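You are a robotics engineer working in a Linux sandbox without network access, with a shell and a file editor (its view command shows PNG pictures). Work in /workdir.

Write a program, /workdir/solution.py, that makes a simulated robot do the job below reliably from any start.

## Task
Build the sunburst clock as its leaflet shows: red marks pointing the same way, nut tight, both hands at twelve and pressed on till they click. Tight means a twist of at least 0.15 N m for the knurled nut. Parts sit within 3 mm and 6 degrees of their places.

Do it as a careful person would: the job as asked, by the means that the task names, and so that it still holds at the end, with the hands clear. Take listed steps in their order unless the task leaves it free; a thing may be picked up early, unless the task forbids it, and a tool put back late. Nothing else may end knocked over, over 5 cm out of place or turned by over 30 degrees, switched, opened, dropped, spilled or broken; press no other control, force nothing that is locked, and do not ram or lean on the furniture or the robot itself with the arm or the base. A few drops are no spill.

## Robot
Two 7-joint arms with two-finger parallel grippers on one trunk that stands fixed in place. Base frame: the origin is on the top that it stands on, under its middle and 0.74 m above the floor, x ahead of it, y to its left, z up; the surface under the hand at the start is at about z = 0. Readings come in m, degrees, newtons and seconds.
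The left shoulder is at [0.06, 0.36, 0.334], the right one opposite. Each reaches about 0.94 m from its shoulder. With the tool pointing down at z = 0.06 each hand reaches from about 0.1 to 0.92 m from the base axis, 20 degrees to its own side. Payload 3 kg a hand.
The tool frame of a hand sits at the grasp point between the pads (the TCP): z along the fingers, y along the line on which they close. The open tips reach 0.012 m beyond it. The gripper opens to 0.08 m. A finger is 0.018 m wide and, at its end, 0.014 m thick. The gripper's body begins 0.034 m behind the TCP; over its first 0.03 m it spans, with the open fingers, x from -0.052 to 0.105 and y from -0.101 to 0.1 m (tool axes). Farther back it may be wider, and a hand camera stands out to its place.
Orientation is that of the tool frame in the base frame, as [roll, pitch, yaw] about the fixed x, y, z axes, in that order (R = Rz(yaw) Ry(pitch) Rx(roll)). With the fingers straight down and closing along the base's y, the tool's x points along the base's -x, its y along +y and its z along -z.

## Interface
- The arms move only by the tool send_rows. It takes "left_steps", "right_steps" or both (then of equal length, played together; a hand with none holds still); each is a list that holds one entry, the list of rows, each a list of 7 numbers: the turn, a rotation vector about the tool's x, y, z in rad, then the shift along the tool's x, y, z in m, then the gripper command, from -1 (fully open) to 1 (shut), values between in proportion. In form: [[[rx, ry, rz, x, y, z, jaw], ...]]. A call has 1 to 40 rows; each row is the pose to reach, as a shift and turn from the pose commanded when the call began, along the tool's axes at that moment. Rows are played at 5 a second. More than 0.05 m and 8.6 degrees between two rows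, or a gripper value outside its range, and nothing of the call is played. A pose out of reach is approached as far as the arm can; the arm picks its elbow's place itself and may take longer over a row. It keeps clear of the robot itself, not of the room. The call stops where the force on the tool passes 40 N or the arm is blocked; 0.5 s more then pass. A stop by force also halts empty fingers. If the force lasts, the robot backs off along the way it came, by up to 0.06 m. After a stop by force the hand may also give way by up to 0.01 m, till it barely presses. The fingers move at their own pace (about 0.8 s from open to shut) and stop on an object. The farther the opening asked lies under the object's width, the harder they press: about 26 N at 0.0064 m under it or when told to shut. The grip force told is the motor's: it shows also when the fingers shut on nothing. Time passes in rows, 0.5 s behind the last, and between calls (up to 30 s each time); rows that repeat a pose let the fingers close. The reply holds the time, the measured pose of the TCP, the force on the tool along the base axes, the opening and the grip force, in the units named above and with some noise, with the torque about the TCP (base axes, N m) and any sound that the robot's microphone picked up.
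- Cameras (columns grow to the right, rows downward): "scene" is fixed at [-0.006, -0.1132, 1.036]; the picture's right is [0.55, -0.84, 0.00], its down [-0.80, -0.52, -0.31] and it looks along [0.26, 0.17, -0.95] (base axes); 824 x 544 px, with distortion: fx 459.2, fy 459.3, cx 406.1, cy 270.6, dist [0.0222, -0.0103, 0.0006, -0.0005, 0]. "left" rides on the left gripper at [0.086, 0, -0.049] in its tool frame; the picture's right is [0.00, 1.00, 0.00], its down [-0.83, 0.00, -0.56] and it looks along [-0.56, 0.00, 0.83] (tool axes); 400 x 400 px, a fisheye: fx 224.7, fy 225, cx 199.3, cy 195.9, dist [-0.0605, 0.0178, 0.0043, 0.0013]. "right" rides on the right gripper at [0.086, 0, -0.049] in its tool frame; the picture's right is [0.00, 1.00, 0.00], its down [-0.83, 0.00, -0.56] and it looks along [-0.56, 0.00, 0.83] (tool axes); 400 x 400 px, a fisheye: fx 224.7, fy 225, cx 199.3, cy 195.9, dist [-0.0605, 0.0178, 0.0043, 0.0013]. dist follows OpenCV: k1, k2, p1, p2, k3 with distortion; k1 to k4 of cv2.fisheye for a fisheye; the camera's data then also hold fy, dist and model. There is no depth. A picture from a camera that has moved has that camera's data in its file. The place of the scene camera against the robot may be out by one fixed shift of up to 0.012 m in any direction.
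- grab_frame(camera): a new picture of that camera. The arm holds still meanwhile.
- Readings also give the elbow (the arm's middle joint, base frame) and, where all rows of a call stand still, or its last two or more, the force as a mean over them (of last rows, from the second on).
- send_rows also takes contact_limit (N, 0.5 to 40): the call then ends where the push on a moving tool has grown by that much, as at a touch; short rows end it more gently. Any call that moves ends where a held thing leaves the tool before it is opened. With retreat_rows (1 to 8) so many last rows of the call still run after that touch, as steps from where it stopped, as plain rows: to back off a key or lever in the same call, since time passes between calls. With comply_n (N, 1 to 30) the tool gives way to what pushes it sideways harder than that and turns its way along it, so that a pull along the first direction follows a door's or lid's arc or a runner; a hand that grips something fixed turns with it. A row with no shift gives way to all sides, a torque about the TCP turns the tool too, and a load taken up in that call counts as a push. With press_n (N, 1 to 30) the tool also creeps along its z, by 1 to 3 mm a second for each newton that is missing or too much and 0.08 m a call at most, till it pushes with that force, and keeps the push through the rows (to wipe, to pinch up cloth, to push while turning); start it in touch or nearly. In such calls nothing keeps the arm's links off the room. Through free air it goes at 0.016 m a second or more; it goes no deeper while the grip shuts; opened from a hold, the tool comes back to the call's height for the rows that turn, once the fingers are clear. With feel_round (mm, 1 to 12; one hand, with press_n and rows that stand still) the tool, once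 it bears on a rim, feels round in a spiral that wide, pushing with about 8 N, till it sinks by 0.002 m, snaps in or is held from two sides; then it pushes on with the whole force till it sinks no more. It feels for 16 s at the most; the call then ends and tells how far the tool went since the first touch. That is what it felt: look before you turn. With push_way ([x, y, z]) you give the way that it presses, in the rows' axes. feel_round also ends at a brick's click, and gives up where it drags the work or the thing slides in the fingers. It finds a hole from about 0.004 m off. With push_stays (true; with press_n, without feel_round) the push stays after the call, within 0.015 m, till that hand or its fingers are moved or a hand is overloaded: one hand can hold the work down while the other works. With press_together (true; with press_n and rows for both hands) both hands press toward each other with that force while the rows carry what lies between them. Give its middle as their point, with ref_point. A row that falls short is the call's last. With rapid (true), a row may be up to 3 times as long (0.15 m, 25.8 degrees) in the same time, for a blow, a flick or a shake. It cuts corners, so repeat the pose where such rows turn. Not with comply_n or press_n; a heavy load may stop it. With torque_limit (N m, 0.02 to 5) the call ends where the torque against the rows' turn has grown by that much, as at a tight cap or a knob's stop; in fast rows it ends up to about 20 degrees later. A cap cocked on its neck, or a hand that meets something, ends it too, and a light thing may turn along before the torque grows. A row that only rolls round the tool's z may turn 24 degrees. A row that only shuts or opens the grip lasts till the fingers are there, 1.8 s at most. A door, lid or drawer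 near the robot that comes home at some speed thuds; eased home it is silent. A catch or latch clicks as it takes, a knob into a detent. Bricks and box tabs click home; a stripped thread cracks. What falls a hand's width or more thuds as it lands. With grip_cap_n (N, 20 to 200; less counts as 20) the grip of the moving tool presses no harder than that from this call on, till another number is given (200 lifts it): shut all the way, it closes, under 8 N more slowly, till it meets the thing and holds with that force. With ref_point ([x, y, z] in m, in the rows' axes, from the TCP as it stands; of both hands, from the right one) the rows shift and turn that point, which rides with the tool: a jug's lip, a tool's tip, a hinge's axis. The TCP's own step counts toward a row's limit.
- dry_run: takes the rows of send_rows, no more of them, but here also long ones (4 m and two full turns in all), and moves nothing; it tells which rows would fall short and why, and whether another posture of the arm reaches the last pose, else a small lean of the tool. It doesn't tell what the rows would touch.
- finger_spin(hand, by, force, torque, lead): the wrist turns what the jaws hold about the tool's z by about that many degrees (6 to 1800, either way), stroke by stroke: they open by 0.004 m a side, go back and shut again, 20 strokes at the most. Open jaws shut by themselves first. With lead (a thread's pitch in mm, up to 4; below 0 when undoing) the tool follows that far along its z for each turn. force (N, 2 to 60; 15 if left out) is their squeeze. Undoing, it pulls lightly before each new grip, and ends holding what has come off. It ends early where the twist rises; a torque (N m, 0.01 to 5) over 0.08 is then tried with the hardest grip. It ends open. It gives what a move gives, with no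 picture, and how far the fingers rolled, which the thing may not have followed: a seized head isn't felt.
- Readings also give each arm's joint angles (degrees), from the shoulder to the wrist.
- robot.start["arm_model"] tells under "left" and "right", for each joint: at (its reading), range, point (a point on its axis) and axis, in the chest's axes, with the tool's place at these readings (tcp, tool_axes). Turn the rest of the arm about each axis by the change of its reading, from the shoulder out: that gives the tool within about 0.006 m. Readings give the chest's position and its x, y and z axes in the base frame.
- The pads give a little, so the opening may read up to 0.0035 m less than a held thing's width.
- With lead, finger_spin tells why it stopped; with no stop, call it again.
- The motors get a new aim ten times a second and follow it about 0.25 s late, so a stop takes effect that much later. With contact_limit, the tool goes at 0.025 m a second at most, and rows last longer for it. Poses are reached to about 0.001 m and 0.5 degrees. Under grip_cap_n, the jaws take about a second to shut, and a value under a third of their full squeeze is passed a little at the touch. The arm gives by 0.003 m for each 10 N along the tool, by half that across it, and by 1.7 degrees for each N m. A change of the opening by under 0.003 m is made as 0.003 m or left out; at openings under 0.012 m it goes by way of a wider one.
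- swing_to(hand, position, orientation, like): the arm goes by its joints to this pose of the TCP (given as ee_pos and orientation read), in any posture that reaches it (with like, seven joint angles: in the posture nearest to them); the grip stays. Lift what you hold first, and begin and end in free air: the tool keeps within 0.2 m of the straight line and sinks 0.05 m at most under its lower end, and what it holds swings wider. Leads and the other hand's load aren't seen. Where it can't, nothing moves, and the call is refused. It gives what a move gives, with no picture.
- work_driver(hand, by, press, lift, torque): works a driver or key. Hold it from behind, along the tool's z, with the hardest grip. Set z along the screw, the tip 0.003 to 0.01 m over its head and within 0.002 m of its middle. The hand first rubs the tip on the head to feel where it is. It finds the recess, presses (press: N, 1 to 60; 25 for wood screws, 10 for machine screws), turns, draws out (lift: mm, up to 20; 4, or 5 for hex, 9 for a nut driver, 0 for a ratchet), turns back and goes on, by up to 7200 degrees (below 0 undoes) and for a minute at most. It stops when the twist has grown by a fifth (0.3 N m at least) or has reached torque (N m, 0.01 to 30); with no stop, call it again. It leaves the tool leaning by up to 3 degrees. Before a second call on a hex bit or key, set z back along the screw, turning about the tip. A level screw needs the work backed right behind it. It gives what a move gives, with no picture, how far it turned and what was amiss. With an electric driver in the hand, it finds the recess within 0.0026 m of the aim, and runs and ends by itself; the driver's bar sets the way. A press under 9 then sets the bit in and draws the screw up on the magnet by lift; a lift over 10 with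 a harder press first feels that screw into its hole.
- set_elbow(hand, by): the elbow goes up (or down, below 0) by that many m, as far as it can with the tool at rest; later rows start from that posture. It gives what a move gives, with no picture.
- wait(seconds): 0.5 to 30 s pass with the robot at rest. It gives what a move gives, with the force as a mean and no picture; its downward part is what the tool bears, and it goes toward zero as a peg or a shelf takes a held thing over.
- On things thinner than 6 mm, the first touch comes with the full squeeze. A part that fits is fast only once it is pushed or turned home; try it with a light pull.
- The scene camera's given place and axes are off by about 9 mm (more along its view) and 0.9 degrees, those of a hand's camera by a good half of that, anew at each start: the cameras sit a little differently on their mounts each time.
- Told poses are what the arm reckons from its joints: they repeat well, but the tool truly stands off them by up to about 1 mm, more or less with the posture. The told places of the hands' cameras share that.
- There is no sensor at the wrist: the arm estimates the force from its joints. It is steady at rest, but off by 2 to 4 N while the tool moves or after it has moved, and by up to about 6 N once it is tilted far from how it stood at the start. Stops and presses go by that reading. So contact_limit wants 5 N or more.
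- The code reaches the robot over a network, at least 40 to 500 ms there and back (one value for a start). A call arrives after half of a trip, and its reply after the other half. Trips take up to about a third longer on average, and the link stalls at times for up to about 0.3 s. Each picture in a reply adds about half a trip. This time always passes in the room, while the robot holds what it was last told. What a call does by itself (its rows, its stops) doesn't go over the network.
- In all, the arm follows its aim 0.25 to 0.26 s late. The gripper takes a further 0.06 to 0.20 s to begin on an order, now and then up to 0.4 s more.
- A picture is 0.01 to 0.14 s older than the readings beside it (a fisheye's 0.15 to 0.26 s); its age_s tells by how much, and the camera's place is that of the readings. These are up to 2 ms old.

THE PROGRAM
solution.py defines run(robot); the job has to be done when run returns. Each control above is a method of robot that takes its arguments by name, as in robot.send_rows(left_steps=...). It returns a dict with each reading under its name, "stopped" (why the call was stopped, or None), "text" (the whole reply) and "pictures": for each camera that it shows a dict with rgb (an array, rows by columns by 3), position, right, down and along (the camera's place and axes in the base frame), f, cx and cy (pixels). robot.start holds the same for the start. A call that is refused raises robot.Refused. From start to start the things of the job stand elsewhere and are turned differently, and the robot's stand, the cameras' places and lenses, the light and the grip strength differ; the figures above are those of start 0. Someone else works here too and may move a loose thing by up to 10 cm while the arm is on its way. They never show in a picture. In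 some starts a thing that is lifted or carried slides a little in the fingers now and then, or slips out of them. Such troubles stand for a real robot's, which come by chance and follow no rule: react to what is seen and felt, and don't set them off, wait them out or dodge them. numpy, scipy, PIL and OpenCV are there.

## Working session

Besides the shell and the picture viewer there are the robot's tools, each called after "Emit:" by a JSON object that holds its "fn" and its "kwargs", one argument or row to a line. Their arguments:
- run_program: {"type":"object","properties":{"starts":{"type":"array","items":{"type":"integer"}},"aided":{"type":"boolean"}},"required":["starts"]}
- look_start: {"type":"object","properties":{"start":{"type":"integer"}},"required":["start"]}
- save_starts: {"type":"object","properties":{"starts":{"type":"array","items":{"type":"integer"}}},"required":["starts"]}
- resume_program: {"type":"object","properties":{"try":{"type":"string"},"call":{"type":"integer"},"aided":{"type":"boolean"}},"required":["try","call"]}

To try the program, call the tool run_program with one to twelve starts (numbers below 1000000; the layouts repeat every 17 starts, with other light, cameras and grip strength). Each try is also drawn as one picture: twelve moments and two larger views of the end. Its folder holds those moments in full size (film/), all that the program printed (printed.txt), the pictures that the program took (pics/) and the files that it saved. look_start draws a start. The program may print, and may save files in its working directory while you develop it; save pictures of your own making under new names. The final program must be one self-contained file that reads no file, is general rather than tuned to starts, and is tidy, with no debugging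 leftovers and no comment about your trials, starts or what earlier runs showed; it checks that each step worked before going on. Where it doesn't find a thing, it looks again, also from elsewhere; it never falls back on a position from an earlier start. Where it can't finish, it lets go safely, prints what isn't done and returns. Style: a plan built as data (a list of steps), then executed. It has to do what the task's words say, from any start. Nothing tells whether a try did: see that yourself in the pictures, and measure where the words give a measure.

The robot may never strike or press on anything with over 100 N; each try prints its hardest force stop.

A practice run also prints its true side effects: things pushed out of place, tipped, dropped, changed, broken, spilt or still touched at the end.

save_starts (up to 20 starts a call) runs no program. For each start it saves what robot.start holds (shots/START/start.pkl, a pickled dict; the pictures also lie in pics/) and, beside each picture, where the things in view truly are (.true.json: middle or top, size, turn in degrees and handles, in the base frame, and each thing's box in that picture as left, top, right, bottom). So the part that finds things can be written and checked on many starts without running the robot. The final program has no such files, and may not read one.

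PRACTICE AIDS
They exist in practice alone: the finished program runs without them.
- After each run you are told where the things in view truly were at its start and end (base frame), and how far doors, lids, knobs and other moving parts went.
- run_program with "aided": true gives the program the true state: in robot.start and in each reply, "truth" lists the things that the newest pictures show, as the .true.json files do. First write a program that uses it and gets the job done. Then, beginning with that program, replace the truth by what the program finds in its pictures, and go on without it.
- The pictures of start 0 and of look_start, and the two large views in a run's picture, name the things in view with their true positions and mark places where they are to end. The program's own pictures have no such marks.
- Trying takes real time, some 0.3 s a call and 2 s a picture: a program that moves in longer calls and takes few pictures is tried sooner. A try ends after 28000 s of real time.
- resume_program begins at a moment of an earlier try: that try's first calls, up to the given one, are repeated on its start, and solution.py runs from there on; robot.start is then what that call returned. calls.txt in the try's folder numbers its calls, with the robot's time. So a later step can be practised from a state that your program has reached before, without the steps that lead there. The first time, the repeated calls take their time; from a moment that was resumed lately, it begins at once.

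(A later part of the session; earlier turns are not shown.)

```bash
cd /workdir && cat src/h_job.py src/i_plan.py
```

```text
# ---------------------------------------------------------------- building the clock

PIN_TOP, SHAFT_TOP, DIAL_FACE, HUB_HEIGHT = 0.025, 0.056, 0.029, 0.009
NUT_OPENING, HUB_OPENING, BESIDE_SHAFT = 0.036, 0.023, 0.0055
NUT_GRIP_HEIGHT = DIAL_FACE + 0.003 + TIP
STROKE, THREAD_PITCH = 60.0, 1.2 * MM
# Twists in N m: enough if the fingers slip at it, and where the turning ends if they do not.
TIGHT, FIRM = 0.16, 0.26
NEARLY_SEATED = 1.5 * MM
BALL_REACH = 0.1328
BALL_GRIPS = [grip_at((*spun((BALL_REACH, 0), angle), 0.001), angle + yaw, tilt, 0.0136, 0.011)
              for angle, (yaw, tilt) in product(range(30, 360, 60), ((180, -8), (180, -15), (0, 35), (0, 45)))]
# A hand rests so far above its place till it is pressed, with these forces in turn.
CATCH, PRESSES = 1.3 * MM, (18, 24, 30)
# Where a part is tried on its pins or shaft: mm along and across the camera's line of sight.
TRIALS = [(0, 0), (0.8, 0), (-0.8, 0), (0, 0.8), (0, -0.8), (1.7, 0), (-1.7, 0)]
# The ways in which a part may have slid in the fingers, in the tool's frame.
SLIDES = [np.eye(4), *(shift(x, 0, z) for x, z in product((-0.005, 0, 0.005), (-0.004, 0.004))),
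          *(shift(z=0.008) @ turn(axis, angle) @ shift(z=-0.008)
            for axis, angle in product("yz", (-32, -24, -16, -8, 8, 16, 24, 32)))]


def along_thread(tool, angle):
    return tool @ turn("z", angle) @ shift(z=THREAD_PITCH * angle / 360)


class Job(Picker):
    """The steps of the plan."""

    def hands_beneath(self, shape):
        """For a fit of a hand: the other hand, if that is on the clock."""
        return lambda view, where: [thing for thing in self.clock(self.back)
                                    if thing.shape in HANDS and thing.shape is not shape]

    def see_held(self, arm, view, pushed):
        """Brings the pose of the part in the fingers up to date; a push can only have slid it upward."""
        def fit_held(guess, spread, reach):
            return fit(shape, [view], guess, spread, reach, self.hands_beneath(shape), lambda view: view.tool)

        self.check_hold(arm)
        shape, before = arm.held.shape, arm.held.pose
        spread = leeway(1, 0.3, 1, 2)
        if shape in SMALL:
            spread = leeway(0.1, 1, 2, 2) if pushed else leeway(1, 0.05, 0.5, 2)
        held = fit_held(before, spread, 8 if pushed else 4)
        if held.quality < 0.6 or apart(held.pose, before) > 1.2 * MM:
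            slid = max((fit_held(slide @ before, leeway(2, 2, 3, 4), 8) for slide in SLIDES),
                       key=lambda thing: thing.quality)
            held = slid if slid.quality > held.quality + 0.08 else held
        if held.quality < 0.45:
            raise Setback(f"the {shape.name} has shifted in the fingers")
        if shape is NUT:
            held.pose = held.pose @ turn("z", -heading(inv(before) @ held.pose))
        arm.held = view.held = held

    def see_both(self, arm, pushed=False):
        """Looks at the held part and at the back; False if the back has moved too far to go straight on."""
        view, before = arm.look(), self.back
        self.see_held(arm, view, pushed)
        return self.see_back(arm, view) and apart(before, self.back) < 0.012

    def goal(self, arm, place, above=0.0):
        """The tool pose that has the held part so far above its place."""
        return self.back @ lifted(place, above) @ inv(arm.held.pose)

    def height_over(self, arm, place):
        return (inv(self.back @ place) @ arm.tool @ arm.held.pose)[2, 3]

    def carry_over(self, arm, place):
        """Brings the held part above its place, wherever the back now lies."""
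        for _ in range(4):
            posture = self.posture_over(arm, self.goal(arm, place), arm.posture, arm.gap)[1]
            if posture is None:
                self.set_down(arm)
                raise Setback("the part has to be taken another way round")
            arm.swing(posture)
            if self.see_both(arm) and arm.at(raised(self.goal(arm, place), arm.gap), 0.012):
                return
        raise Setback("the clock back does not stay in place")

    def lower(self, arm, place):
        """Lowers the held part over its pins or shaft, trying a little aside where it catches."""
        def look(pushed):
            if not self.see_both(arm, pushed):
                raise Setback("the clock back moved as the part came")

        def seated():
            self.check_hold(arm)
            return self.height_over(arm, place) < (1.2 * MM if arm.held.shape is NUT else 2 * MM)

        entry = height = (PIN_TOP if arm.held.shape in RAYS else SHAFT_TOP) - place[2, 3]
        arm.move(self.goal(arm, place, entry + 0.004), 0.005, contact_limit=TOUCH + 2)
        look(False)
        for trial, options in [*product(TRIALS, [{}]), ((0, 0), {"feel_round": 3.0})]:
            aside = shift(*spun(trial, heading(arm.tool)) * MM)
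            arm.centre(aside @ self.goal(arm, place, height + 0.002))
            arm.glide(aside @ self.goal(arm, place, -MM), MM, contact_limit=TOUCH)
            caught = not seated()
            if caught:
                arm.press(8, [np.eye(4)] * 12, **options)
                arm.ease()
            if caught or arm.held.shape in HANDS:
                look(True)
            if seated():
                return
            height = self.height_over(arm, place)
            arm.rise(0.002)
        raise Setback(f"the {arm.held.shape.name} does not go down to its place")

    def seen_on_clock(self, part, view):
        """The pose on the back at which a part is seen, or None; a hand may point any way."""
        def support(thing):
            return (2 * thing.quality - 1) * len(thing.matches[0].found)

        shape, is_hand = part.shape, part.shape in HANDS
        seen = max((fit(shape, [view], self.back @ part.pose @ turn("z", angle), leeway(2, 1.5, 1.5, 3), 4,
                        self.hands_beneath(shape)) for angle in range(0, 360, 5 if is_hand else 360)), key=support)
        off = inv(self.back @ part.pose) @ seen.pose
        if seen.quality < 0.5 or norm(off[:2, 3]) > 0.0025 or off[2, 3] > 0.003 or lean(off) > 3.5:
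            return None
        if is_hand:
            blade = share_found(seen, shape.edges.points[:, 1, 0] > 0.008)
            return part.pose @ turn("z", heading(off)) if (blade or 0) > 0.6 else None
        return part.pose if shape is NUT or abs(heading(off)) < 5 else None

    def sight_last(self, arm):
        """Looks, from up to three sides, for the part that was mounted last; False if it is not at its place."""
        part = self.mounted[-1]
        for view in chain([arm.look()], islice(self.views_of(arm, carry(self.back, part.pose[:3, 3]), 0.17), 2)):
            where = self.seen_on_clock(part, view) if self.see_back(arm, view) else None
            if where is not None:
                part.pose = where
                return True
        return False

    def check_placed(self, arm):
        if not self.sight_last(arm):
            part = self.mounted.pop()
            self.lose(part.shape, self.back @ part.pose)
            raise Setback(f"the {part.shape.name} is not at its place")

    def lay(self, step):
        """Lays a part on the back, over its pins or shaft."""
        arm = self.pick(step.shape, step.place)
        self.carry_over(arm, step.place)
        self.lower(arm, step.place)
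        self.let_go(arm)
        self.mounted.append(Thing(step.shape, step.place))
        self.check_placed(arm)

    def on_axis(self, height, yaw):
        return shift(*carry(self.back, (0, 0, height))) @ downward(yaw)

    def stand_for(self, arm, height, stroke):
        """Cost, yaw and posture over the clock's axis, with room to go down to a height and roll by a stroke."""
        options = []
        for yaw in range(-180, 180, 15):
            start = self.on_axis(height, yaw)
            tools = [start @ turn("z", stroke), start, lifted(start)]
            cost, posture = self.room.best_posture(arm.side, tools, arm.posture, NUT_OPENING)
            options.append((cost + self.misgiving(arm, start), yaw, posture))
        return min(options, key=lambda option: option[:2])

    def check_back(self, arm):
        before = self.back
        if not self.see_back(arm, arm.look()) or apart(before, self.back) > 0.012:
            raise Setback("the clock back moved as the hand came")

    def stand_on_axis(self, arm, height, gap, stroke):
        """Brings a hand over the clock's axis, a little above a height; returns its yaw."""
        _, yaw, posture = self.stand_for(arm, height, stroke)
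        if posture is None:
            raise Setback("the clock is out of reach")
        self.barred.append((arm.side, self.on_axis(height, yaw)))
        arm.set_jaw(gap)
        arm.swing(posture)
        self.check_back(arm)
        arm.move(self.on_axis(height + 0.016, yaw), 0.005, contact_limit=TOUCH + 2)
        return yaw

    def choose_ball(self):
        """The arm, grip and posture for holding the clock that leave the other arm most room at the nut."""
        best = Choice(np.inf, Thing(BACK, self.back), None, None, None, PARKED[0])
        for arm, grip in product(self.arms.values(), BALL_GRIPS):
            tool = self.back @ grip.tool
            with self.room.supposing(self.other(arm).side, PARKED[0]):
                cost, posture = self.posture_over(arm, tool, arm.posture, grip.opening)
            cost += self.misgiving(arm, tool)
            if cost + 1 < best.cost and self.has_room(best.thing, grip):
                with self.room.supposing(arm.side, followed(arm.side, posture, tool)):
                    cost += self.stand_for(self.other(arm), NUT_GRIP_HEIGHT, STROKE)[0]
                if cost < best.cost:
                    best = best._replace(cost=cost, arm=arm, grip=grip, posture=posture)
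        if best.arm is None:
            raise Setback("the clock is out of reach")
        return best

    def steady_clock(self):
        """Takes hold of one of the clock's balls, so that it cannot turn with the nut; returns that arm."""
        _, _, arm, grip, posture, parked = self.choose_ball()
        self.barred.append((arm.side, self.back @ grip.tool))
        self.other(arm).park(parked)
        arm.set_jaw(grip.opening)
        arm.swing(posture)
        self.check_back(arm)
        arm.move(raised(self.back @ grip.tool, grip.opening, 0.026), 0.005, contact_limit=TOUCH + 2)
        self.close_on(arm, Thing(BACK, self.back), grip)
        return arm

    def nut_height(self, arm):
        """How high the nut's underside is over the dial's face."""
        view = arm.look()
        back = self.fit_back([view], self.back, leeway(2, 1, 0.3, 1), 6)
        if not is_back(back, True) or apart(back.pose, self.back) > 0.004:
            raise Setback("the clock back moved under the hand")
        seen = max((fit(NUT, [view], back.pose @ shift(z=DIAL_FACE + z * MM), leeway(0.2, 1.5, 0.1, 1), 3)
                    for z in (1, 4, 7)), key=lambda thing: thing.quality)
        if seen.quality < 0.45:
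            raise Setback("the nut is not seen on its thread")
        height = (inv(back.pose) @ seen.pose)[2, 3]
        self.mounted[-1].pose = shift(z=height)
        return height - DIAL_FACE

    def screw(self, arm, start, angle):
        """Rolls the hand to an angle of the stroke, and holds it there for the force to be read."""
        goal = along_thread(start, angle)
        stopped = arm.rows([inv(arm.aim) @ stop for stop in between(arm.aim, goal, 0.01, 22.0) + [goal] * 3])
        if stopped:
            raise Setback(f"the hand was stopped at the nut ({stopped})")

    def run_down(self, arm, start, strokes):
        """Turns the loose nut by up to four strokes."""
        stroke = [inv(arm.aim) @ along_thread(start, STROKE * third / 3) for third in (0, 1, 2, 3, 3, 3, 2, 1, 0, 0)]
        if arm.rows(stroke * strokes, ([0.0] * 5 + [NUT_OPENING] * 5) * strokes, torque_limit=0.45):
            arm.set_jaw(NUT_OPENING)
            self.screw(arm, start, 0)

    def wring(self, arm, start):
        """One stroke in small steps, till the twist is firm; returns the greatest twist."""
        holder = self.other(arm)

        def twist_at(angle):
            self.screw(arm, start, angle)
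            return np.cross(arm.reply[holder.side + "_mean force"], holder.tool[:3, 3] - self.back[:3, 3])[2]

        idle, angle, greatest = twist_at(0), 0, 0.0
        arm.set_jaw(0.0)
        if abs(arm.gap - 0.025) > 0.003 or arm.reply[holder.side + "_finger_gap"] < 0.009:
            raise Setback("the fingers did not close well on the nut and the clock")
        while angle < STROKE and greatest < FIRM:
            angle = min(angle + (15 if greatest < 0.06 else 5), STROKE)
            greatest = max(greatest, twist_at(angle) - idle)
        arm.set_jaw(NUT_OPENING)
        self.screw(arm, start, 0)
        return greatest

    def tighten(self, step):
        """One hand holds the clock; the other runs the nut down its thread and turns it tight."""
        holder = self.steady_clock()
        arm = self.other(holder)
        start = self.on_axis(NUT_GRIP_HEIGHT, self.stand_on_axis(arm, NUT_GRIP_HEIGHT, NUT_OPENING, STROKE))
        arm.move(start, 0.002, contact_limit=TOUCH + 1)
        twists = [0.0, 0.0]
        for _ in range(30):
            height = self.nut_height(arm)
            if height > NEARLY_SEATED:
                self.run_down(arm, start, min(1 + int((height - NEARLY_SEATED) / THREAD_PITCH * 360 / STROKE), 4))
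            elif twists[-1] >= FIRM or sorted(twists)[-2] >= TIGHT:
                arm.withdraw()
                return self.let_go(holder)
            else:
                twists.append(self.wring(arm, start))
        raise Setback("the nut does not get tight")

    def stand_over_hub(self, height, gap, stroke):
        """Brings the better placed hand over the clock's axis; returns its arm and yaw."""
        def cost(arm):
            with self.room.supposing(self.other(arm).side, PARKED[0]):
                return self.stand_for(arm, height, stroke)[0] + (arm.posture[0] < -35)

        arm = min(self.arms.values(), key=cost)
        self.other(arm).park()
        return arm, self.stand_on_axis(arm, height, gap, stroke)

    def turn_to_twelve(self, hand):
        """Turns a hand that sits loose on its shaft."""
        height, error = hand.pose[2, 3] + 0.003 + TIP, np.clip(heading(hand.pose), -STROKE, STROKE)
        arm, yaw = self.stand_over_hub(height, HUB_OPENING, error)
        arm.move(self.on_axis(height, yaw), 0.002, contact_limit=TOUCH + 1)
        arm.centre(self.on_axis(height, yaw))
        arm.set_jaw(0.0)
        arm.glide(self.on_axis(height, yaw - error), torque_limit=0.3)
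        self.let_go(arm)
        self.check_placed(arm)

    def click_home(self, hand, place):
        """Presses a hub down with the fingertips, close beside the shaft, till it clicks."""
        home = place[2, 3] + HUB_HEIGHT + TIP
        arm, yaw = self.stand_over_hub(home, BESIDE_SHAFT, 0.0)
        arm.centre(self.on_axis(home + 0.011, yaw))
        arm.glide(self.on_axis(home - MM, yaw), MM, contact_limit=TOUCH)
        for force in PRESSES:
            if not arm.clicked:
                arm.press(force, [np.eye(4)] * 6)
        arm.clicked |= abs((inv(self.back) @ arm.tool)[2, 3] - home) < 0.5 * MM
        arm.ease()
        arm.withdraw()
        if not arm.clicked:
            self.check_placed(arm)
            raise Setback("it did not click")
        hand.pose = level(hand.pose, place[2, 3])
        self.sight_last(arm)

    def press_on(self, step):
        """Sets a hand on its shaft, sees that it points at twelve, and presses it till it clicks."""
        if self.mounted[-1].shape is not step.shape:
            self.lay(step._replace(place=lifted(step.place, CATCH)))
        hand = self.mounted[-1]
        if not any(arm.clicked for arm in self.arms.values()):
            for _ in range(3):
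                if abs(heading(hand.pose)) > 2.5:
                    self.turn_to_twelve(hand)
            if abs(heading(hand.pose)) > 4:
                raise Setback("it does not stay at twelve")
            self.click_home(hand, step.place)
        if abs(heading(hand.pose)) > 6:
            raise Setback("it is fast, but not at twelve")

    def stand_clear(self, step):
        """Parks the arms. What one still holds is first laid on whatever is beneath it."""
        for arm in self.arms.values():
            if arm.held is not None:
                arm.glide(lifted(arm.aim, -arm.aim[2, 3]), 0.004, contact_limit=TOUCH)
                self.let_go(arm)
            arm.withdraw()
            arm.park()

    def recover(self):
        """After a setback: puts down what is held and brings the hands up, empty."""
        for arm in self.arms.values():
            try:
                self.check_hold(arm)
                if arm.held is None and arm.jaw == 0:
                    arm.ease()
                    arm.set_jaw(arm.gap + 0.006)
                arm.withdraw()
                if arm.held is not None:
                    in_the_way = arm.held.shape in RAYS or apart(self.taken_from, self.back) < 0.17
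                    self.set_down(arm, [] if in_the_way else [self.taken_from])
            except Setback as setback:
                print(f"While recovering: {setback}")

    def carry_out(self, step):
        """Tries a step till it has worked; False if it does not."""
        self.barred = []
        for arm in self.arms.values():
            arm.clicked = False
        for _ in range(ATTEMPTS):
            try:
                step.action(self, step)
                return True
            except Setback as setback:
                print(f"{step.name}: {setback}")
                self.recover()
        return False


# ---------------------------------------------------------------- the plan

Step = namedtuple("Step", "name action shape place", defaults=(None, None))
ATTEMPTS = 8


def ray_step(shape, hour):
    return Step(f"{shape.name} at {hour}", Job.lay, shape, turn("z", -30 * hour) @ shift(0.088, 0, 0.018))


STAND_CLEAR = Step("hands clear", Job.stand_clear)
PLAN = [
    Step("parts found", Job.survey),
    *(ray_step(BROWN_RAY, hour) for hour in (12, 4, 8)),
    *(ray_step(TEAL_RAY, hour) for hour in (2, 6, 10)),
    Step("dial on, red marks the same way", Job.lay, DIAL, shift(z=0.026)),
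    Step("nut on its thread", Job.lay, NUT, shift(z=0.0363)),
    Step("nut tight", Job.tighten),
    Step("hour hand at twelve", Job.press_on, HOUR_HAND, shift(z=0.039)),
    Step("minute hand at twelve", Job.press_on, MINUTE_HAND, shift(z=0.048)),
    STAND_CLEAR,
]


def run(robot):
    job = Job(robot)
    for number, step in enumerate(PLAN):
        if not job.carry_out(step):
            job.carry_out(STAND_CLEAR)
            print("Not done:", "; ".join(left.name for left in PLAN[number:]))
            return
    print("The clock is built.")
```

```bash
cd /workdir && cat src/a_geom.py src/b_shapes.py src/e_arm.py
```

```text
"""Builds the sunburst clock: rays, dial, nut and hands, in the order of its leaflet.

Every part is found by matching its known outline against the pictures of the hand
cameras, which are first calibrated on the clock back. Lengths are in m, angles in degrees.
"""
from collections import namedtuple
from contextlib import contextmanager
from itertools import chain, combinations_with_replacement, islice, product

import cv2
import numpy as np
from numpy.linalg import inv, norm
from scipy.spatial.transform import Rotation

MM = 0.001
SIDES = ("right", "left")


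class Setback(Exception):
    """A step did not work out as planned; it may be tried again."""


# ---------------------------------------------------------------- poses

def pose(position=(0, 0, 0), axes=np.eye(3)):
    result = np.eye(4)
    result[:3, :3], result[:3, 3] = axes, position
    return result


def turn(axis, degrees):
    return pose(axes=Rotation.from_euler(axis, degrees, degrees=True).as_matrix())


def shift(x=0.0, y=0.0, z=0.0):
    return pose((x, y, z))


def twist(vector):
    """The pose of a shift (first three numbers) and a rotation vector (last three, rad)."""
    return pose(vector[:3], Rotation.from_rotvec(vector[3:]).as_matrix())


def untwist(frame):
    return np.r_[frame[:3, 3], Rotation.from_matrix(frame[:3, :3]).as_rotvec()]


def carry(frame, points):
    return np.asarray(points) @ frame[:3, :3].T + frame[:3, 3]


def heading(frame):
    return np.degrees(np.arctan2(frame[1, 0], frame[0, 0]))


def lean(frame):
    return np.degrees(np.arccos(np.clip(frame[2, 2], -1, 1)))


def angle_of(frame):
    return np.degrees(norm(untwist(frame)[3:]))


def apart(a, b):
    return norm(a[:2, 3] - b[:2, 3])


def wrap(degrees):
    return (degrees + 180) % 360 - 180


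def level(frame, z):
    """The same place and heading, lying flat at height z."""
    return shift(frame[0, 3], frame[1, 3], z) @ turn("z", heading(frame))


def downward(yaw=0.0, tilt=0.0):
    """Fingers down with the camera looking toward yaw; a positive tilt raises the camera."""
    return turn("z", yaw) @ turn("y", 180 + tilt)


# ---------------------------------------------------------------- the parts' shapes

# Weights on log(red, green, blue) that are higher inside an outline than outside it.
TONES = {"gold": (0.5, 0.45, -0.8), "red": (1.0, -1.0, 0.0), "teal": (-0.9, 0.7, 0.2),
         "brown": (1.6, -3.25, 1.6), "grey": (-1.0, -0.2, 0.9), "dark": (-0.4, -0.3, -0.1),
         "black": (-0.55, -0.2, 0.35), "paper": (-0.9, 0.0, 1.4)}
ALWAYS, NEAR, FAR = 0, 1, -1
CELL = 0.5 * MM

# Short pieces of outline, three points each, with the inside on their left.
Edges = namedtuple("Edges", "points tangents bulge facing tone")


def circle(radius, x=0.0, y=0.0):
    angles = np.linspace(0, 2 * np.pi, 181)
    return np.c_[x + radius * np.cos(angles), y + radius * np.sin(angles)]


def mirrored(*half):
    """A closed outline from its left half, given from the front to the rear."""
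    left = np.array(half, float)
    return np.vstack([left, left[::-1] * [1, -1], left[:1]])


def spun(outline, degrees):
    return np.asarray(outline, float) @ turn("z", degrees)[:2, :2].T


class Shape:
    """A part's outlines and heights, drawn in mm. Its x axis is the way that it points."""

    def __init__(self, name, pitch, reach, symmetry=1):
        self.name, self.pitch, self.symmetry = name, pitch, symmetry
        self.reach = reach * MM
        self.edges = None
        self.tops = np.zeros((int(2 * self.reach / CELL) + 1,) * 2, np.float32)
        self.corners = np.zeros((0, 3))

    def line(self, path, z, tone, facing=ALWAYS, bulge=0.0):
        path = np.c_[np.asarray(path, float), np.broadcast_to(z, len(path))]
        lengths = np.r_[0, norm(np.diff(path, axis=0), axis=1).cumsum()]
        count = max(round(lengths[-1] / self.pitch), 10 if np.allclose(path[0], path[-1]) else 2)
        marks = (np.arange(3 * count) + 0.5) / (3 * count) * lengths[-1]

        def along(where):
            return np.stack([np.interp(where, lengths, axis) for axis in path.T], 1).reshape(count, 3, 3)

        tangents = along(marks + lengths[-1] / count / 6) - along(marks - lengths[-1] / count / 6)
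        tangents /= norm(tangents, axis=2, keepdims=True)
        keep = (tangents[:, 0] * tangents[:, 2]).sum(1) > 0.85
        new = Edges(along(marks)[keep] * MM, tangents[keep],
                    *(np.full(keep.sum(), value) for value in (bulge * MM, facing, tone)))
        self.edges = new if self.edges is None else Edges(*map(np.concatenate, zip(self.edges, new)))

    def fill(self, outline, top):
        cells = (np.asarray(outline) * MM + self.reach) / CELL
        cv2.fillPoly(self.tops, [np.round(cells * 16).astype(np.int32)], top * MM, shift=4)
        self.corners = np.vstack([self.corners, np.c_[outline, np.zeros(len(outline))][::1 + len(outline) // 12] * MM])

    def prism(self, outline, bottom, top, tone):
        self.line(outline, top, tone, FAR)
        self.line(outline, bottom, tone, NEAR)
        self.fill(outline, top)

    def top_at(self, points):
        cells = np.round((points[..., :2] + self.reach) / CELL).astype(int).clip(0, len(self.tops) - 1)
        return self.tops[cells[..., 1], cells[..., 0]]

    def hides(self, points, eye):
        """Which of these points, given in the part's frame, lie behind it when seen from the eye."""
        sight = (eye - points) / np.maximum(eye[2] - points[:, 2:], 1e-3)
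        low = np.maximum(-points[:, 2:], 0) + 0.6 * MM
        rises = low + np.linspace(0, 1, 24) ** 1.5 * np.maximum(self.tops.max() - points[:, 2:] - low, 0)
        probes = points[:, None] + sight[:, None] * rises[..., None]
        return (probes[..., 2] < self.top_at(probes)).any(1)


def back_shape():
    shape = Shape("clock back", 5, 146)
    shape.line(circle(58.2), 18, "grey", FAR)
    for outline in (circle(100.4), circle(90.8)[::-1]):
        shape.line(outline, 18, "gold", FAR)
        shape.line(outline, 14.5, "gold", NEAR)
    for way in (1, -1):
        shape.line([(140, 1.8 * way), (100, 31.3 * way)][::way], 17.5, "red")
    shape.fill(mirrored((142, 0), (100, 31)), 18)
    for angle in range(30, 360, 60):
        shape.line(spun(circle(0.01, 132.8), angle), 13.5, "gold", bulge=6.8)
        shape.fill(spun(circle(6.8, 132.8), angle), 10)
        for span, way in product(((62, 87), (103, 122)), (1, -1)):
            shape.line(spun([(x, 0) for x in span[::way]], angle), 13.5, "gold", bulge=1.75)
    for radius, top in ((58, 18), (7, 28), (4, 38), (2.5, 48), (1.5, 56)):
        shape.fill(circle(radius), top)
    return shape


def ray_shape(name, tip, tone):
    """Its origin is at its widest place."""
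    shape = Shape(name, 4, 76)
    shape.prism(mirrored((tip, 4.5), (0, 13.4), (-60, 7.5)), 0, 8, tone)
    for x in (-48, 7):
        shape.line(circle(2.6, x), 8, "dark")
    return shape


def dial_shape():
    shape = Shape("dial", 4, 60)
    shape.line(circle(55), 10.6, "gold", FAR, bulge=2)
    shape.line(circle(57), 0, "gold", NEAR)
    shape.line(circle(53)[::-1], 3, "gold", NEAR)
    shape.line(mirrored((49.5, 0), (34, 8.3)), 3, "red")
    for angle, way in product(range(30, 360, 30), (1, -1)):
        shape.line(spun([(40, -way), (49, -way)][::way], angle), 3, "dark")
    shape.fill(circle(57), 13)
    shape.fill(circle(53), 3)
    return shape


def nut_shape():
    shape = Shape("nut", 3, 16, symmetry=360)
    shape.prism(circle(12.85), 0, 7.8, "gold")
    shape.line(circle(4.1), 8.4, "dark")
    return shape


def hand_shape(name, tip, waist, root, hole):
    shape = Shape(name, 2, 53)
    blade = mirrored((tip, 0), waist, (6, root))
    for side in (blade[:3], blade[3:6]):
        shape.line(side, 0.5, "black")
    shape.fill(blade, 1)
    shape.prism(circle(5.9)[12:-12], 0, 8.8, "black")
    shape.line(circle(hole), 9, "dark")
    return shape


def leaflet_shape():
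    """Its origin is the middle of its foot, and it leans along x."""
    shape = Shape("leaflet", 12, 215)
    shape.line([(0, 210), (0, -210)], 0, "paper")
    run = 1 / np.tan(np.radians(LEAFLET_SLOPE))
    for way in (1, -1):
        heights = np.array([4.0, 100])[::way]
        shape.line([(z * run, -210 * way) for z in heights], heights, "paper")
    return shape


LEAFLET_WIDTH, LEAFLET_HEIGHT, LEAFLET_SLOPE = 0.42, 0.265, 62.0
BACK, DIAL, NUT, LEAFLET = back_shape(), dial_shape(), nut_shape(), leaflet_shape()
BROWN_RAY = ray_shape("long brown ray", 72, "brown")
TEAL_RAY = ray_shape("short teal ray", 44, "teal")
HOUR_HAND = hand_shape("hour hand", 34.8, (21, 5.0), 2.4, 2.5)
MINUTE_HAND = hand_shape("minute hand", 50.5, (31, 3.45), 2.2, 1.55)
RAYS, HANDS = (BROWN_RAY, TEAL_RAY), (HOUR_HAND, MINUTE_HAND)
SMALL = (NUT, *HANDS)


class Thing:
    """A part and where it is."""

    def __init__(self, shape, where, quality=1.0):
        self.shape, self.pose, self.quality = shape, where, quality


# ---------------------------------------------------------------- one arm

OPEN = 0.08
GIVE = 0.3 * MM
LONGEST_SWING = np.array([50, 40, 50, 40, 90, 50, 170])
# Out of the way to the side, with the shoulder's bulges turned different ways.
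PARKED = np.array([[-50.0, -25, 0, 130, 0, 75, -45], [5, -25, -55, 122, -20, 70, -45],
                   [45, -20, -95, 112, -20, 62, -45], [-100, -15, 35, 125, 9, 68, -45]])


class Arm:
    """One arm with its gripper and camera. Its poses are kept in the frame of that camera's data."""

    def __init__(self, robot, side, room):
        self.robot, self.side, self.room = robot, side, room
        self.mount = Mount()
        self.chance = np.random.default_rng(0)
        self.offsets = []
        self.jaw = OPEN
        self.held, self.held_gap = None, 0.0
        self.clicked = False
        self.read(robot.start)

    def read(self, reply, aim=None):
        """Takes in a reply. The pose last aimed at is kept for as long as the tool follows it."""
        name = self.side + "_"
        self.reading = np.array(reply[name + "ee_pos"])
        self.tool = pose(self.reading + (np.mean(self.offsets[-8:], 0) if self.offsets else 0),
                         Rotation.from_euler("xyz", reply[name + "orientation"], degrees=True).as_matrix())
        self.aim = aim if aim is not None and self.at(aim) and not reply["stopped"] else self.tool
        self.gap = reply[name + "finger_gap"]
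        self.force = np.array(reply[name + "force"])
        self.room.postures[self.side] = np.array(reply[name + "joint angles"])
        self.reply = reply
        self.clicked |= any(line.startswith("heard") and ("snap" in line or "click" in line)
                            for line in reply["text"].splitlines())
        return reply

    def at(self, goal, within=1.1 * MM):
        return norm(self.tool[:3, 3] - goal[:3, 3]) < within and angle_of(inv(self.tool) @ goal) < within / MM

    @property
    def posture(self):
        return self.room.postures[self.side]

    def load(self):
        """Balls round the fingers and what they hold."""
        balls = [(TOOL, 0, way * (self.gap / 2 + 0.008), z, r)
                 for way in (1, -1) for z, r in ((0.002, 0.011), (-0.02, 0.016))]
        if self.held is not None:
            balls += [(TOOL, *point, 0.004) for point in carry(self.held.pose, self.held.shape.corners)]
        return np.array(balls)

    def look(self):
        self.rows([np.eye(4)])
        picture = self.robot.grab_frame(camera=self.side)["pictures"][self.side]
        view = View(picture, self.mount, self.gap, self.held)
        self.offsets.append(view.tool[:3, 3] - self.reading)
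        self.tool = view.tool
        return view

    def rows(self, steps, gaps=None, **options):
        """Plays steps that are given in the tool's frame; returns why they were stopped, or None."""
        rows = [[*map(float, untwist(step)[[3, 4, 5, 0, 1, 2]]), float(np.clip(1 - 2 * gap / OPEN, -1, 1))]
                for step, gap in zip(steps, gaps or [self.jaw] * len(steps))]
        try:
            reply = self.robot.send_rows(**{self.side + "_steps": [rows]}, **options)
        except self.robot.Refused as refusal:
            raise Setback(f"the {self.side} arm refused a move ({refusal})")
        return self.read(reply, None if "press_n" in options else self.aim @ steps[-1])["stopped"]

    def glide(self, goal, step=0.025, **options):
        """Moves the tool straight toward the goal; returns why it stopped, or None."""
        stops = between(self.aim, goal, step)
        for first in range(0, len(stops), 40):
            stopped = self.rows([inv(self.aim) @ stop for stop in stops[first:first + 40]], **options)
            if stopped:
                return stopped
        return None

    def move(self, goal, step=0.025, **options):
        """A straight move through free air."""
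        for _ in range(3):
            stopped = self.glide(goal, step, **options)
            if self.at(goal):
                return
        if not self.at(goal, 2.5 * MM):
            raise Setback(f"the {self.side} arm did not get there ({stopped or 'out of reach'})")

    def centre(self, goal):
        """A short move, trimmed till the tool is closely in line with the goal."""
        self.move(goal, 0.002)
        for _ in range(6):
            if apart(self.tool, goal) > 0.3 * MM:
                self.aim = shift(*0.6 * (self.tool - goal)[:2, 3]) @ self.aim
                self.glide(goal)

    def rise(self, by, step=0.025):
        return self.glide(shift(z=by) @ self.aim, step)

    def withdraw(self):
        """Rises out of whatever the fingers are among."""
        lowest = (carry(self.tool, self.load()[:, 1:4])[:, 2] - self.load()[:, 4]).min()
        if lowest < TRAVEL_HEIGHT:
            self.glide(raised(self.aim, self.gap, TRAVEL_HEIGHT + 0.005 - lowest), 0.012)

    def press(self, force, steps=(np.eye(4),) * 4, **options):
        """Pushes straight down with this force while the steps are played."""
        return self.rows(steps, press_n=force, push_way=(-self.tool[2, :3]).tolist(), **options)

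    def ease(self):
        """Takes back the push that is left after pressing."""
        self.rise(np.clip(self.force[2], 0, 40) * GIVE)

    def set_jaw(self, gap):
        self.jaw = gap
        self.rows([np.eye(4)] * 3)

    def route(self, goal, roundabout=False):
        return self.room.route(self.side, goal, self.gap, self.load(), self.chance, roundabout)

    def swing(self, goal):
        """Takes the arm by its joints to a posture, on a way that keeps clear of everything."""
        if self.jaw == 0 and self.held is None:
            raise Setback(f"the {self.side} hand has not let go")
        for attempt in range(4):
            route = self.route(goal, attempt > 0)
            if route is None:
                break
            try:
                for start, end in zip([self.posture, *route], route):
                    for posture in np.linspace(start, end, 2 + int((abs(end - start) / LONGEST_SWING).max()))[1:]:
                        self.hop(posture)
                return
            except self.robot.Refused:
                continue
        raise Setback(f"the {self.side} arm found no free way")

    def hop(self, posture, halvings=3):
        """One swing; with a load, the robot may accept it only in shorter pieces."""
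        tool = tool_of(self.side, posture)
        try:
            reply = self.read(self.robot.swing_to(
                hand=self.side, position=tool[:3, 3].tolist(), like=posture.tolist(),
                orientation=Rotation.from_matrix(tool[:3, :3]).as_euler("xyz", degrees=True).tolist()))
        except self.robot.Refused:
            if not halvings:
                raise
            self.hop((self.posture + posture) / 2, halvings - 1)
            return self.hop(posture, halvings - 1)
        if reply["stopped"]:
            raise Setback(f"the {self.side} arm was stopped ({reply['stopped']})")

    def swing_to(self, tool):
        _, posture = self.room.best_posture(self.side, [tool], self.posture, self.gap, self.load())
        if posture is None:
            raise Setback(f"the {self.side} arm cannot stand there")
        self.swing(posture)

    def park(self, posture=PARKED[0]):
        if abs(self.posture - posture)[:6].max() > 12:
            self.swing(np.r_[posture[:6], np.clip(self.posture[6], -140, 50)])
```

```bash
cd /workdir && cat src/f_bench.py
```

```text
# ---------------------------------------------------------------- what lies where

TABLE_MIDDLE, TABLE_EXTENT = (0.28, -0.08), (0.38, 0.68)
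# Camera places (x, y to the arm's own side, z) and tilts from which the table is seen.
LOOKOUTS = [((0.32, 0.10, 0.40), 10), ((0.17, 0.15, 0.37), 20), ((0.32, 0.42, 0.40), 20)]
# Distance, yaw and tilt of the views of the back that calibrate a camera, with spares.
CALIBRATION_VIEWS = [(0.24, -20, 30), (0.17, -20, 0), (0.16, 70, 15), (0.15, 150, 0),
                     (0.2, 30, 20), (0.19, 110, 10), (0.2, -70, 10), (0.22, 0, 0), (0.22, 90, 0)]
KIT = [(DIAL, 1), (NUT, 1), (MINUTE_HAND, 1), (HOUR_HAND, 1), (BROWN_RAY, 3), (TEAL_RAY, 3)]
# The heights at which a loose part may lie: on the rays' rest; on the back, the rays and the dial.
REST_HEIGHT, ON_CLOCK = 0.01, (0.018, 0.026, 0.029)
SEARCH_PLACES = list(product((0.42, 0.18), (-0.25, 0.25, -0.5, 0.0, 0.5)))


def on_table(shape):
    return (0.0, REST_HEIGHT) if shape in RAYS else (0.0,)


def share_found(thing, pieces):
    """How much of these pieces of its outline was found, or None if too few were in sight."""
    found = np.concatenate([m.found[pieces[m.pieces]] for m in thing.matches])
    return found.mean() if len(found) >= 5 else None


def is_back(back, heading_known):
    """Whether a fit agrees with the back's rings, its spokes and its red mark."""
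    spokes, mark = share_found(back, BACK.edges.bulge > 0), share_found(back, BACK.edges.tone == "red")
    return back.quality > 0.5 and (spokes or 0) > 0.5 and (heading_known if mark is None else mark > 0.4)


class Bench:
    """The arms, and what their cameras have found out about the table."""

    def __init__(self, robot):
        self.room = Room()
        self.arms = {side: Arm(robot, side, self.room) for side in SIDES}
        self.back = None
        self.mounted = []
        self.loose = []
        self.lost = {}
        self.kit_places, self.ray_places = [], []

    def other(self, arm):
        return self.arms[SIDES[1 - SIDES.index(arm.side)]]

    def set_back(self, where):
        self.back = self.room.clock = where

    def clock(self, back):
        """The parts that are on the back, where they are when it lies at this pose."""
        return [Thing(part.shape, back @ part.pose) for part in self.mounted]

    def covers(self, view, back):
        held = [Thing(view.held.shape, view.tool @ view.held.pose)] if view.held else []
        return self.clock(back) + held

    def fit_back(self, views, guess, spread, reach):
        return fit(BACK, views, guess, spread, reach, self.covers)

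    def seek_back(self, view):
        """The back, wherever it lies in this picture, or None."""
        if self.back is None:
            guesses = search(BACK, [view], TABLE_MIDDLE, TABLE_EXTENT, 0.0, 0.004, 3)
        else:
            way = heading(self.back)
            guesses = search(BACK, [view], self.back[:2, 3], 0.13, 0.0, 0.003, 3, (way - 28, way + 28))
        spread = leeway(4, 1.5, 0.3, 2) if view.mount.calibrated else leeway(8, 8, 1, 3)
        nearest = max((self.fit_back([view], guess, spread, 8) for guess in guesses),
                      key=lambda back: back.quality, default=None)
        if nearest is None:
            return None
        for angle in (0, 60, -60, 120, -120, 180):
            back = self.fit_back([view], nearest.pose @ turn("z", angle), spread, 3)
            if is_back(back, self.back is not None and not angle):
                return back
        return None

    def see_back(self, arm, view):
        """Brings the back's pose up to date; False if the arm had to go and look for it."""
        back = self.fit_back([view], self.back, leeway(2, 1, 0.3, 1), 6)
        back = back if is_back(back, True) else self.seek_back(view)
        if back:
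            self.set_back(back.pose)
            return True
        arm.withdraw()
        for view in chain(self.views_of(arm, self.back[:3, 3], 0.28), self.lookouts(arm)):
            back = self.seek_back(view)
            if back:
                self.set_back(back.pose)
                return False
        raise Setback("the clock back is out of sight")

    def views_of(self, arm, place, distance):
        """Pictures of a place from the sides that the arm gets to."""
        self.other(arm).park()
        for yaw in (0, 90, -90, 45, -45, 180):
            for tilt in (15, 35):
                try:
                    arm.swing_to(camera_on(place, distance, yaw, tilt))
                except Setback:
                    continue
                yield arm.look()
                break

    def lookouts(self, arm, places=LOOKOUTS):
        """Takes a picture from each of these places that the arm gets to."""
        self.other(arm).park()
        for (x, y, z), tilt in places:
            try:
                arm.swing_to(camera_at((x, y if arm.side == "left" else -y, z), 0, tilt))
            except Setback:
                continue
            yield arm.look()

    def find_back_and_leaflet(self):
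        for arm in self.arms.values():
            for view in self.lookouts(arm):
                if self.room.leaflet is None:
                    guesses = search(LEAFLET, [view], (0.52, -0.1), (0.2, 0.36), 0.0, 0.004, 1, (-25, 25))
                    leaflets = [fit(LEAFLET, [view], guess, leeway(10, 6, 1, 3), 8) for guess in guesses]
                    if leaflets and leaflets[0].quality > 0.75:
                        self.room.leaflet = level(leaflets[0].pose, 0.0)
                back = self.seek_back(view)
                if back:
                    self.set_back(level(back.pose, 0.0))
                if self.back is not None and self.room.leaflet is not None:
                    return
        if self.back is None:
            raise Setback("the clock back was not found")

    def calibrate(self, arm):
        """Learns how the arm's camera sits, from views of the back."""
        self.other(arm).park()
        views, backs = [], []
        for distance, yaw, tilt in CALIBRATION_VIEWS * 2:
            try:
                arm.swing_to(camera_on(carry(self.back, (0, 0, 0.018)), distance,
                                       -yaw if arm.side == "left" else yaw, tilt))
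            except Setback:
                continue
            view = arm.look()
            back = self.seek_back(view)
            if back is None:
                continue
            if apart(back.pose, self.back) > 0.03:
                views, backs = [], []
            self.set_back(level(back.pose, 0.0))
            views, backs = views[-3:] + [view], backs[-3:] + [back]
            if len(views) == 4:
                error, where, worst = calibrate(views, backs)
                if worst < 0.7:
                    arm.mount.error, arm.mount.calibrated = error, True
                    backs = [self.fit_back([view], where, leeway(1, 1, 0.3, 0.3), 2) for view in views]
                    arm.mount.error, where, _ = calibrate(views, backs)
                    return self.set_back(where)
        raise Setback(f"the {arm.side} camera could not be calibrated")

    def vacant(self, places, keep_off=0.11):
        """Where a part could lie that is not yet known, at least keep_off from the clock's axis."""
        off_axis = norm(places - self.back[:2, 3], axis=-1)
        vacant = (keep_off <= off_axis) & (off_axis < 0.6)
        for x, y, radius in ((0.05, 0.36, 0.08), (0.05, -0.36, 0.08), (-0.01, 0, 0.06)):
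            vacant &= norm(places - (x, y), axis=-1) > radius
        if self.room.leaflet is not None:
            x, y = np.moveaxis((places - self.room.leaflet[:2, 3]) @ self.room.leaflet[:2, :2], -1, 0)
            vacant &= (x < np.where(abs(y) > LEAFLET_WIDTH / 2, 0.12, 0.0)) & (y > 0.1 - TABLE_END)
        for thing in self.loose:
            outline = carry(thing.pose, thing.shape.corners)[:, :2]
            for corner in np.linspace(outline, outline.mean(0), 6).reshape(-1, 2):
                vacant &= norm(places - corner, axis=-1) > 0.012
        return vacant

    def seek(self, shape, views, count, centre=TABLE_MIDDLE, extent=TABLE_EXTENT, heights=(0.0,), shun=()):
        """Notes up to so many more loose parts of a shape, away from the places to shun."""
        shun = [*shun, *(part.pose for part in self.clock(self.back) if part.shape is shape)]
        things = []
        for z in heights:
            def vacant(places):
                free = self.vacant(places, 0.0 if z > REST_HEIGHT else 0.065 if self.kit_places else 0.11)
                for where in shun:
                    free &= norm(places - where[:2, 3], axis=-1) > 0.015
                return free

            guesses = search(shape, views, centre, extent, z, 0.003 if shape is DIAL else 0.002, 4 * count + 2,
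                             vacant=vacant)
            things += [fit(shape, views, guess, leeway(3, 0.5, 0.3, 6), 3) for guess in guesses]
        found = []
        for thing in things:
            thing.quality *= min(2.2 * sum(len(m.found) for m in thing.matches) / len(shape.edges.bulge), 1)
        for thing in sorted(things, key=lambda thing: -thing.quality):
            if thing.quality > 0.5 and len(found) < count and self.vacant(thing.pose[:2, 3], 0.0):
                found.append(Thing(shape, level(thing.pose, thing.pose[2, 3]), thing.quality))
                self.loose.append(found[-1])
        return found

    def seek_near(self, shape, place, shun=()):
        """Looks closely round a place for one more loose part of a shape."""
        on_clock = norm(place[:2] - self.back[:2, 3]) < 0.2
        for arm in sorted(self.arms.values(), key=lambda arm: abs(ROOT[arm.side][1, 3] - place[1])):
            views = list(islice(self.views_of(arm, np.r_[place[:2], 0.0], 0.25), 2))
            if views:
                back = on_clock and self.seek_back(views[-1])
                if back:
                    self.set_back(back.pose)
                found = self.seek(shape, views, 1, place[:2], 0.15, on_table(shape) + ON_CLOCK * int(on_clock), shun)
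                if found:
                    return found
        return []

    def look_for(self, shape):
        """Finds a part that is missing: where it was last seen, then all over the table, then more closely."""
        lost = self.lost.get(shape, [])
        found = self.seek_near(shape, lost[-1][:3, 3]) if lost else []
        if not found:
            views = [view for arm in self.arms.values() for view in self.lookouts(arm)]
            found = self.seek(shape, views, 1, heights=on_table(shape), shun=lost)
        for place in [self.back[:2, 3], *SEARCH_PLACES]:
            found = found or self.seek_near(shape, np.array(place))
        if not found:
            raise Setback(f"no {shape.name} was found")
        return found

    def lose(self, shape, where):
        """Notes that a part is not, or no longer, at this pose."""
        self.lost.setdefault(shape, []).append(where)

    def survey(self, step):
        """Finds the back and the leaflet, calibrates both cameras, and finds the loose parts."""
        for arm in self.arms.values():
            arm.rise(max(0.36 - arm.tool[2, 3], 0.01), 0.04)
        self.find_back_and_leaflet()
        views = []
        for arm in self.arms.values():
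            if not arm.mount.calibrated:
                self.calibrate(arm)
            views += self.lookouts(arm)
        self.loose = []
        for shape, count in KIT:
            self.seek(shape, views, count, heights=on_table(shape)[-1:])
        self.kit_places = [thing.pose[:2, 3] for thing in self.loose if thing.shape not in RAYS]
        self.ray_places = [thing.pose for thing in self.loose if thing.shape in RAYS]
        if self.ray_places:
            self.room.clutter = level(np.median(self.ray_places, 0), 0.0) @ shift(0.095)
```

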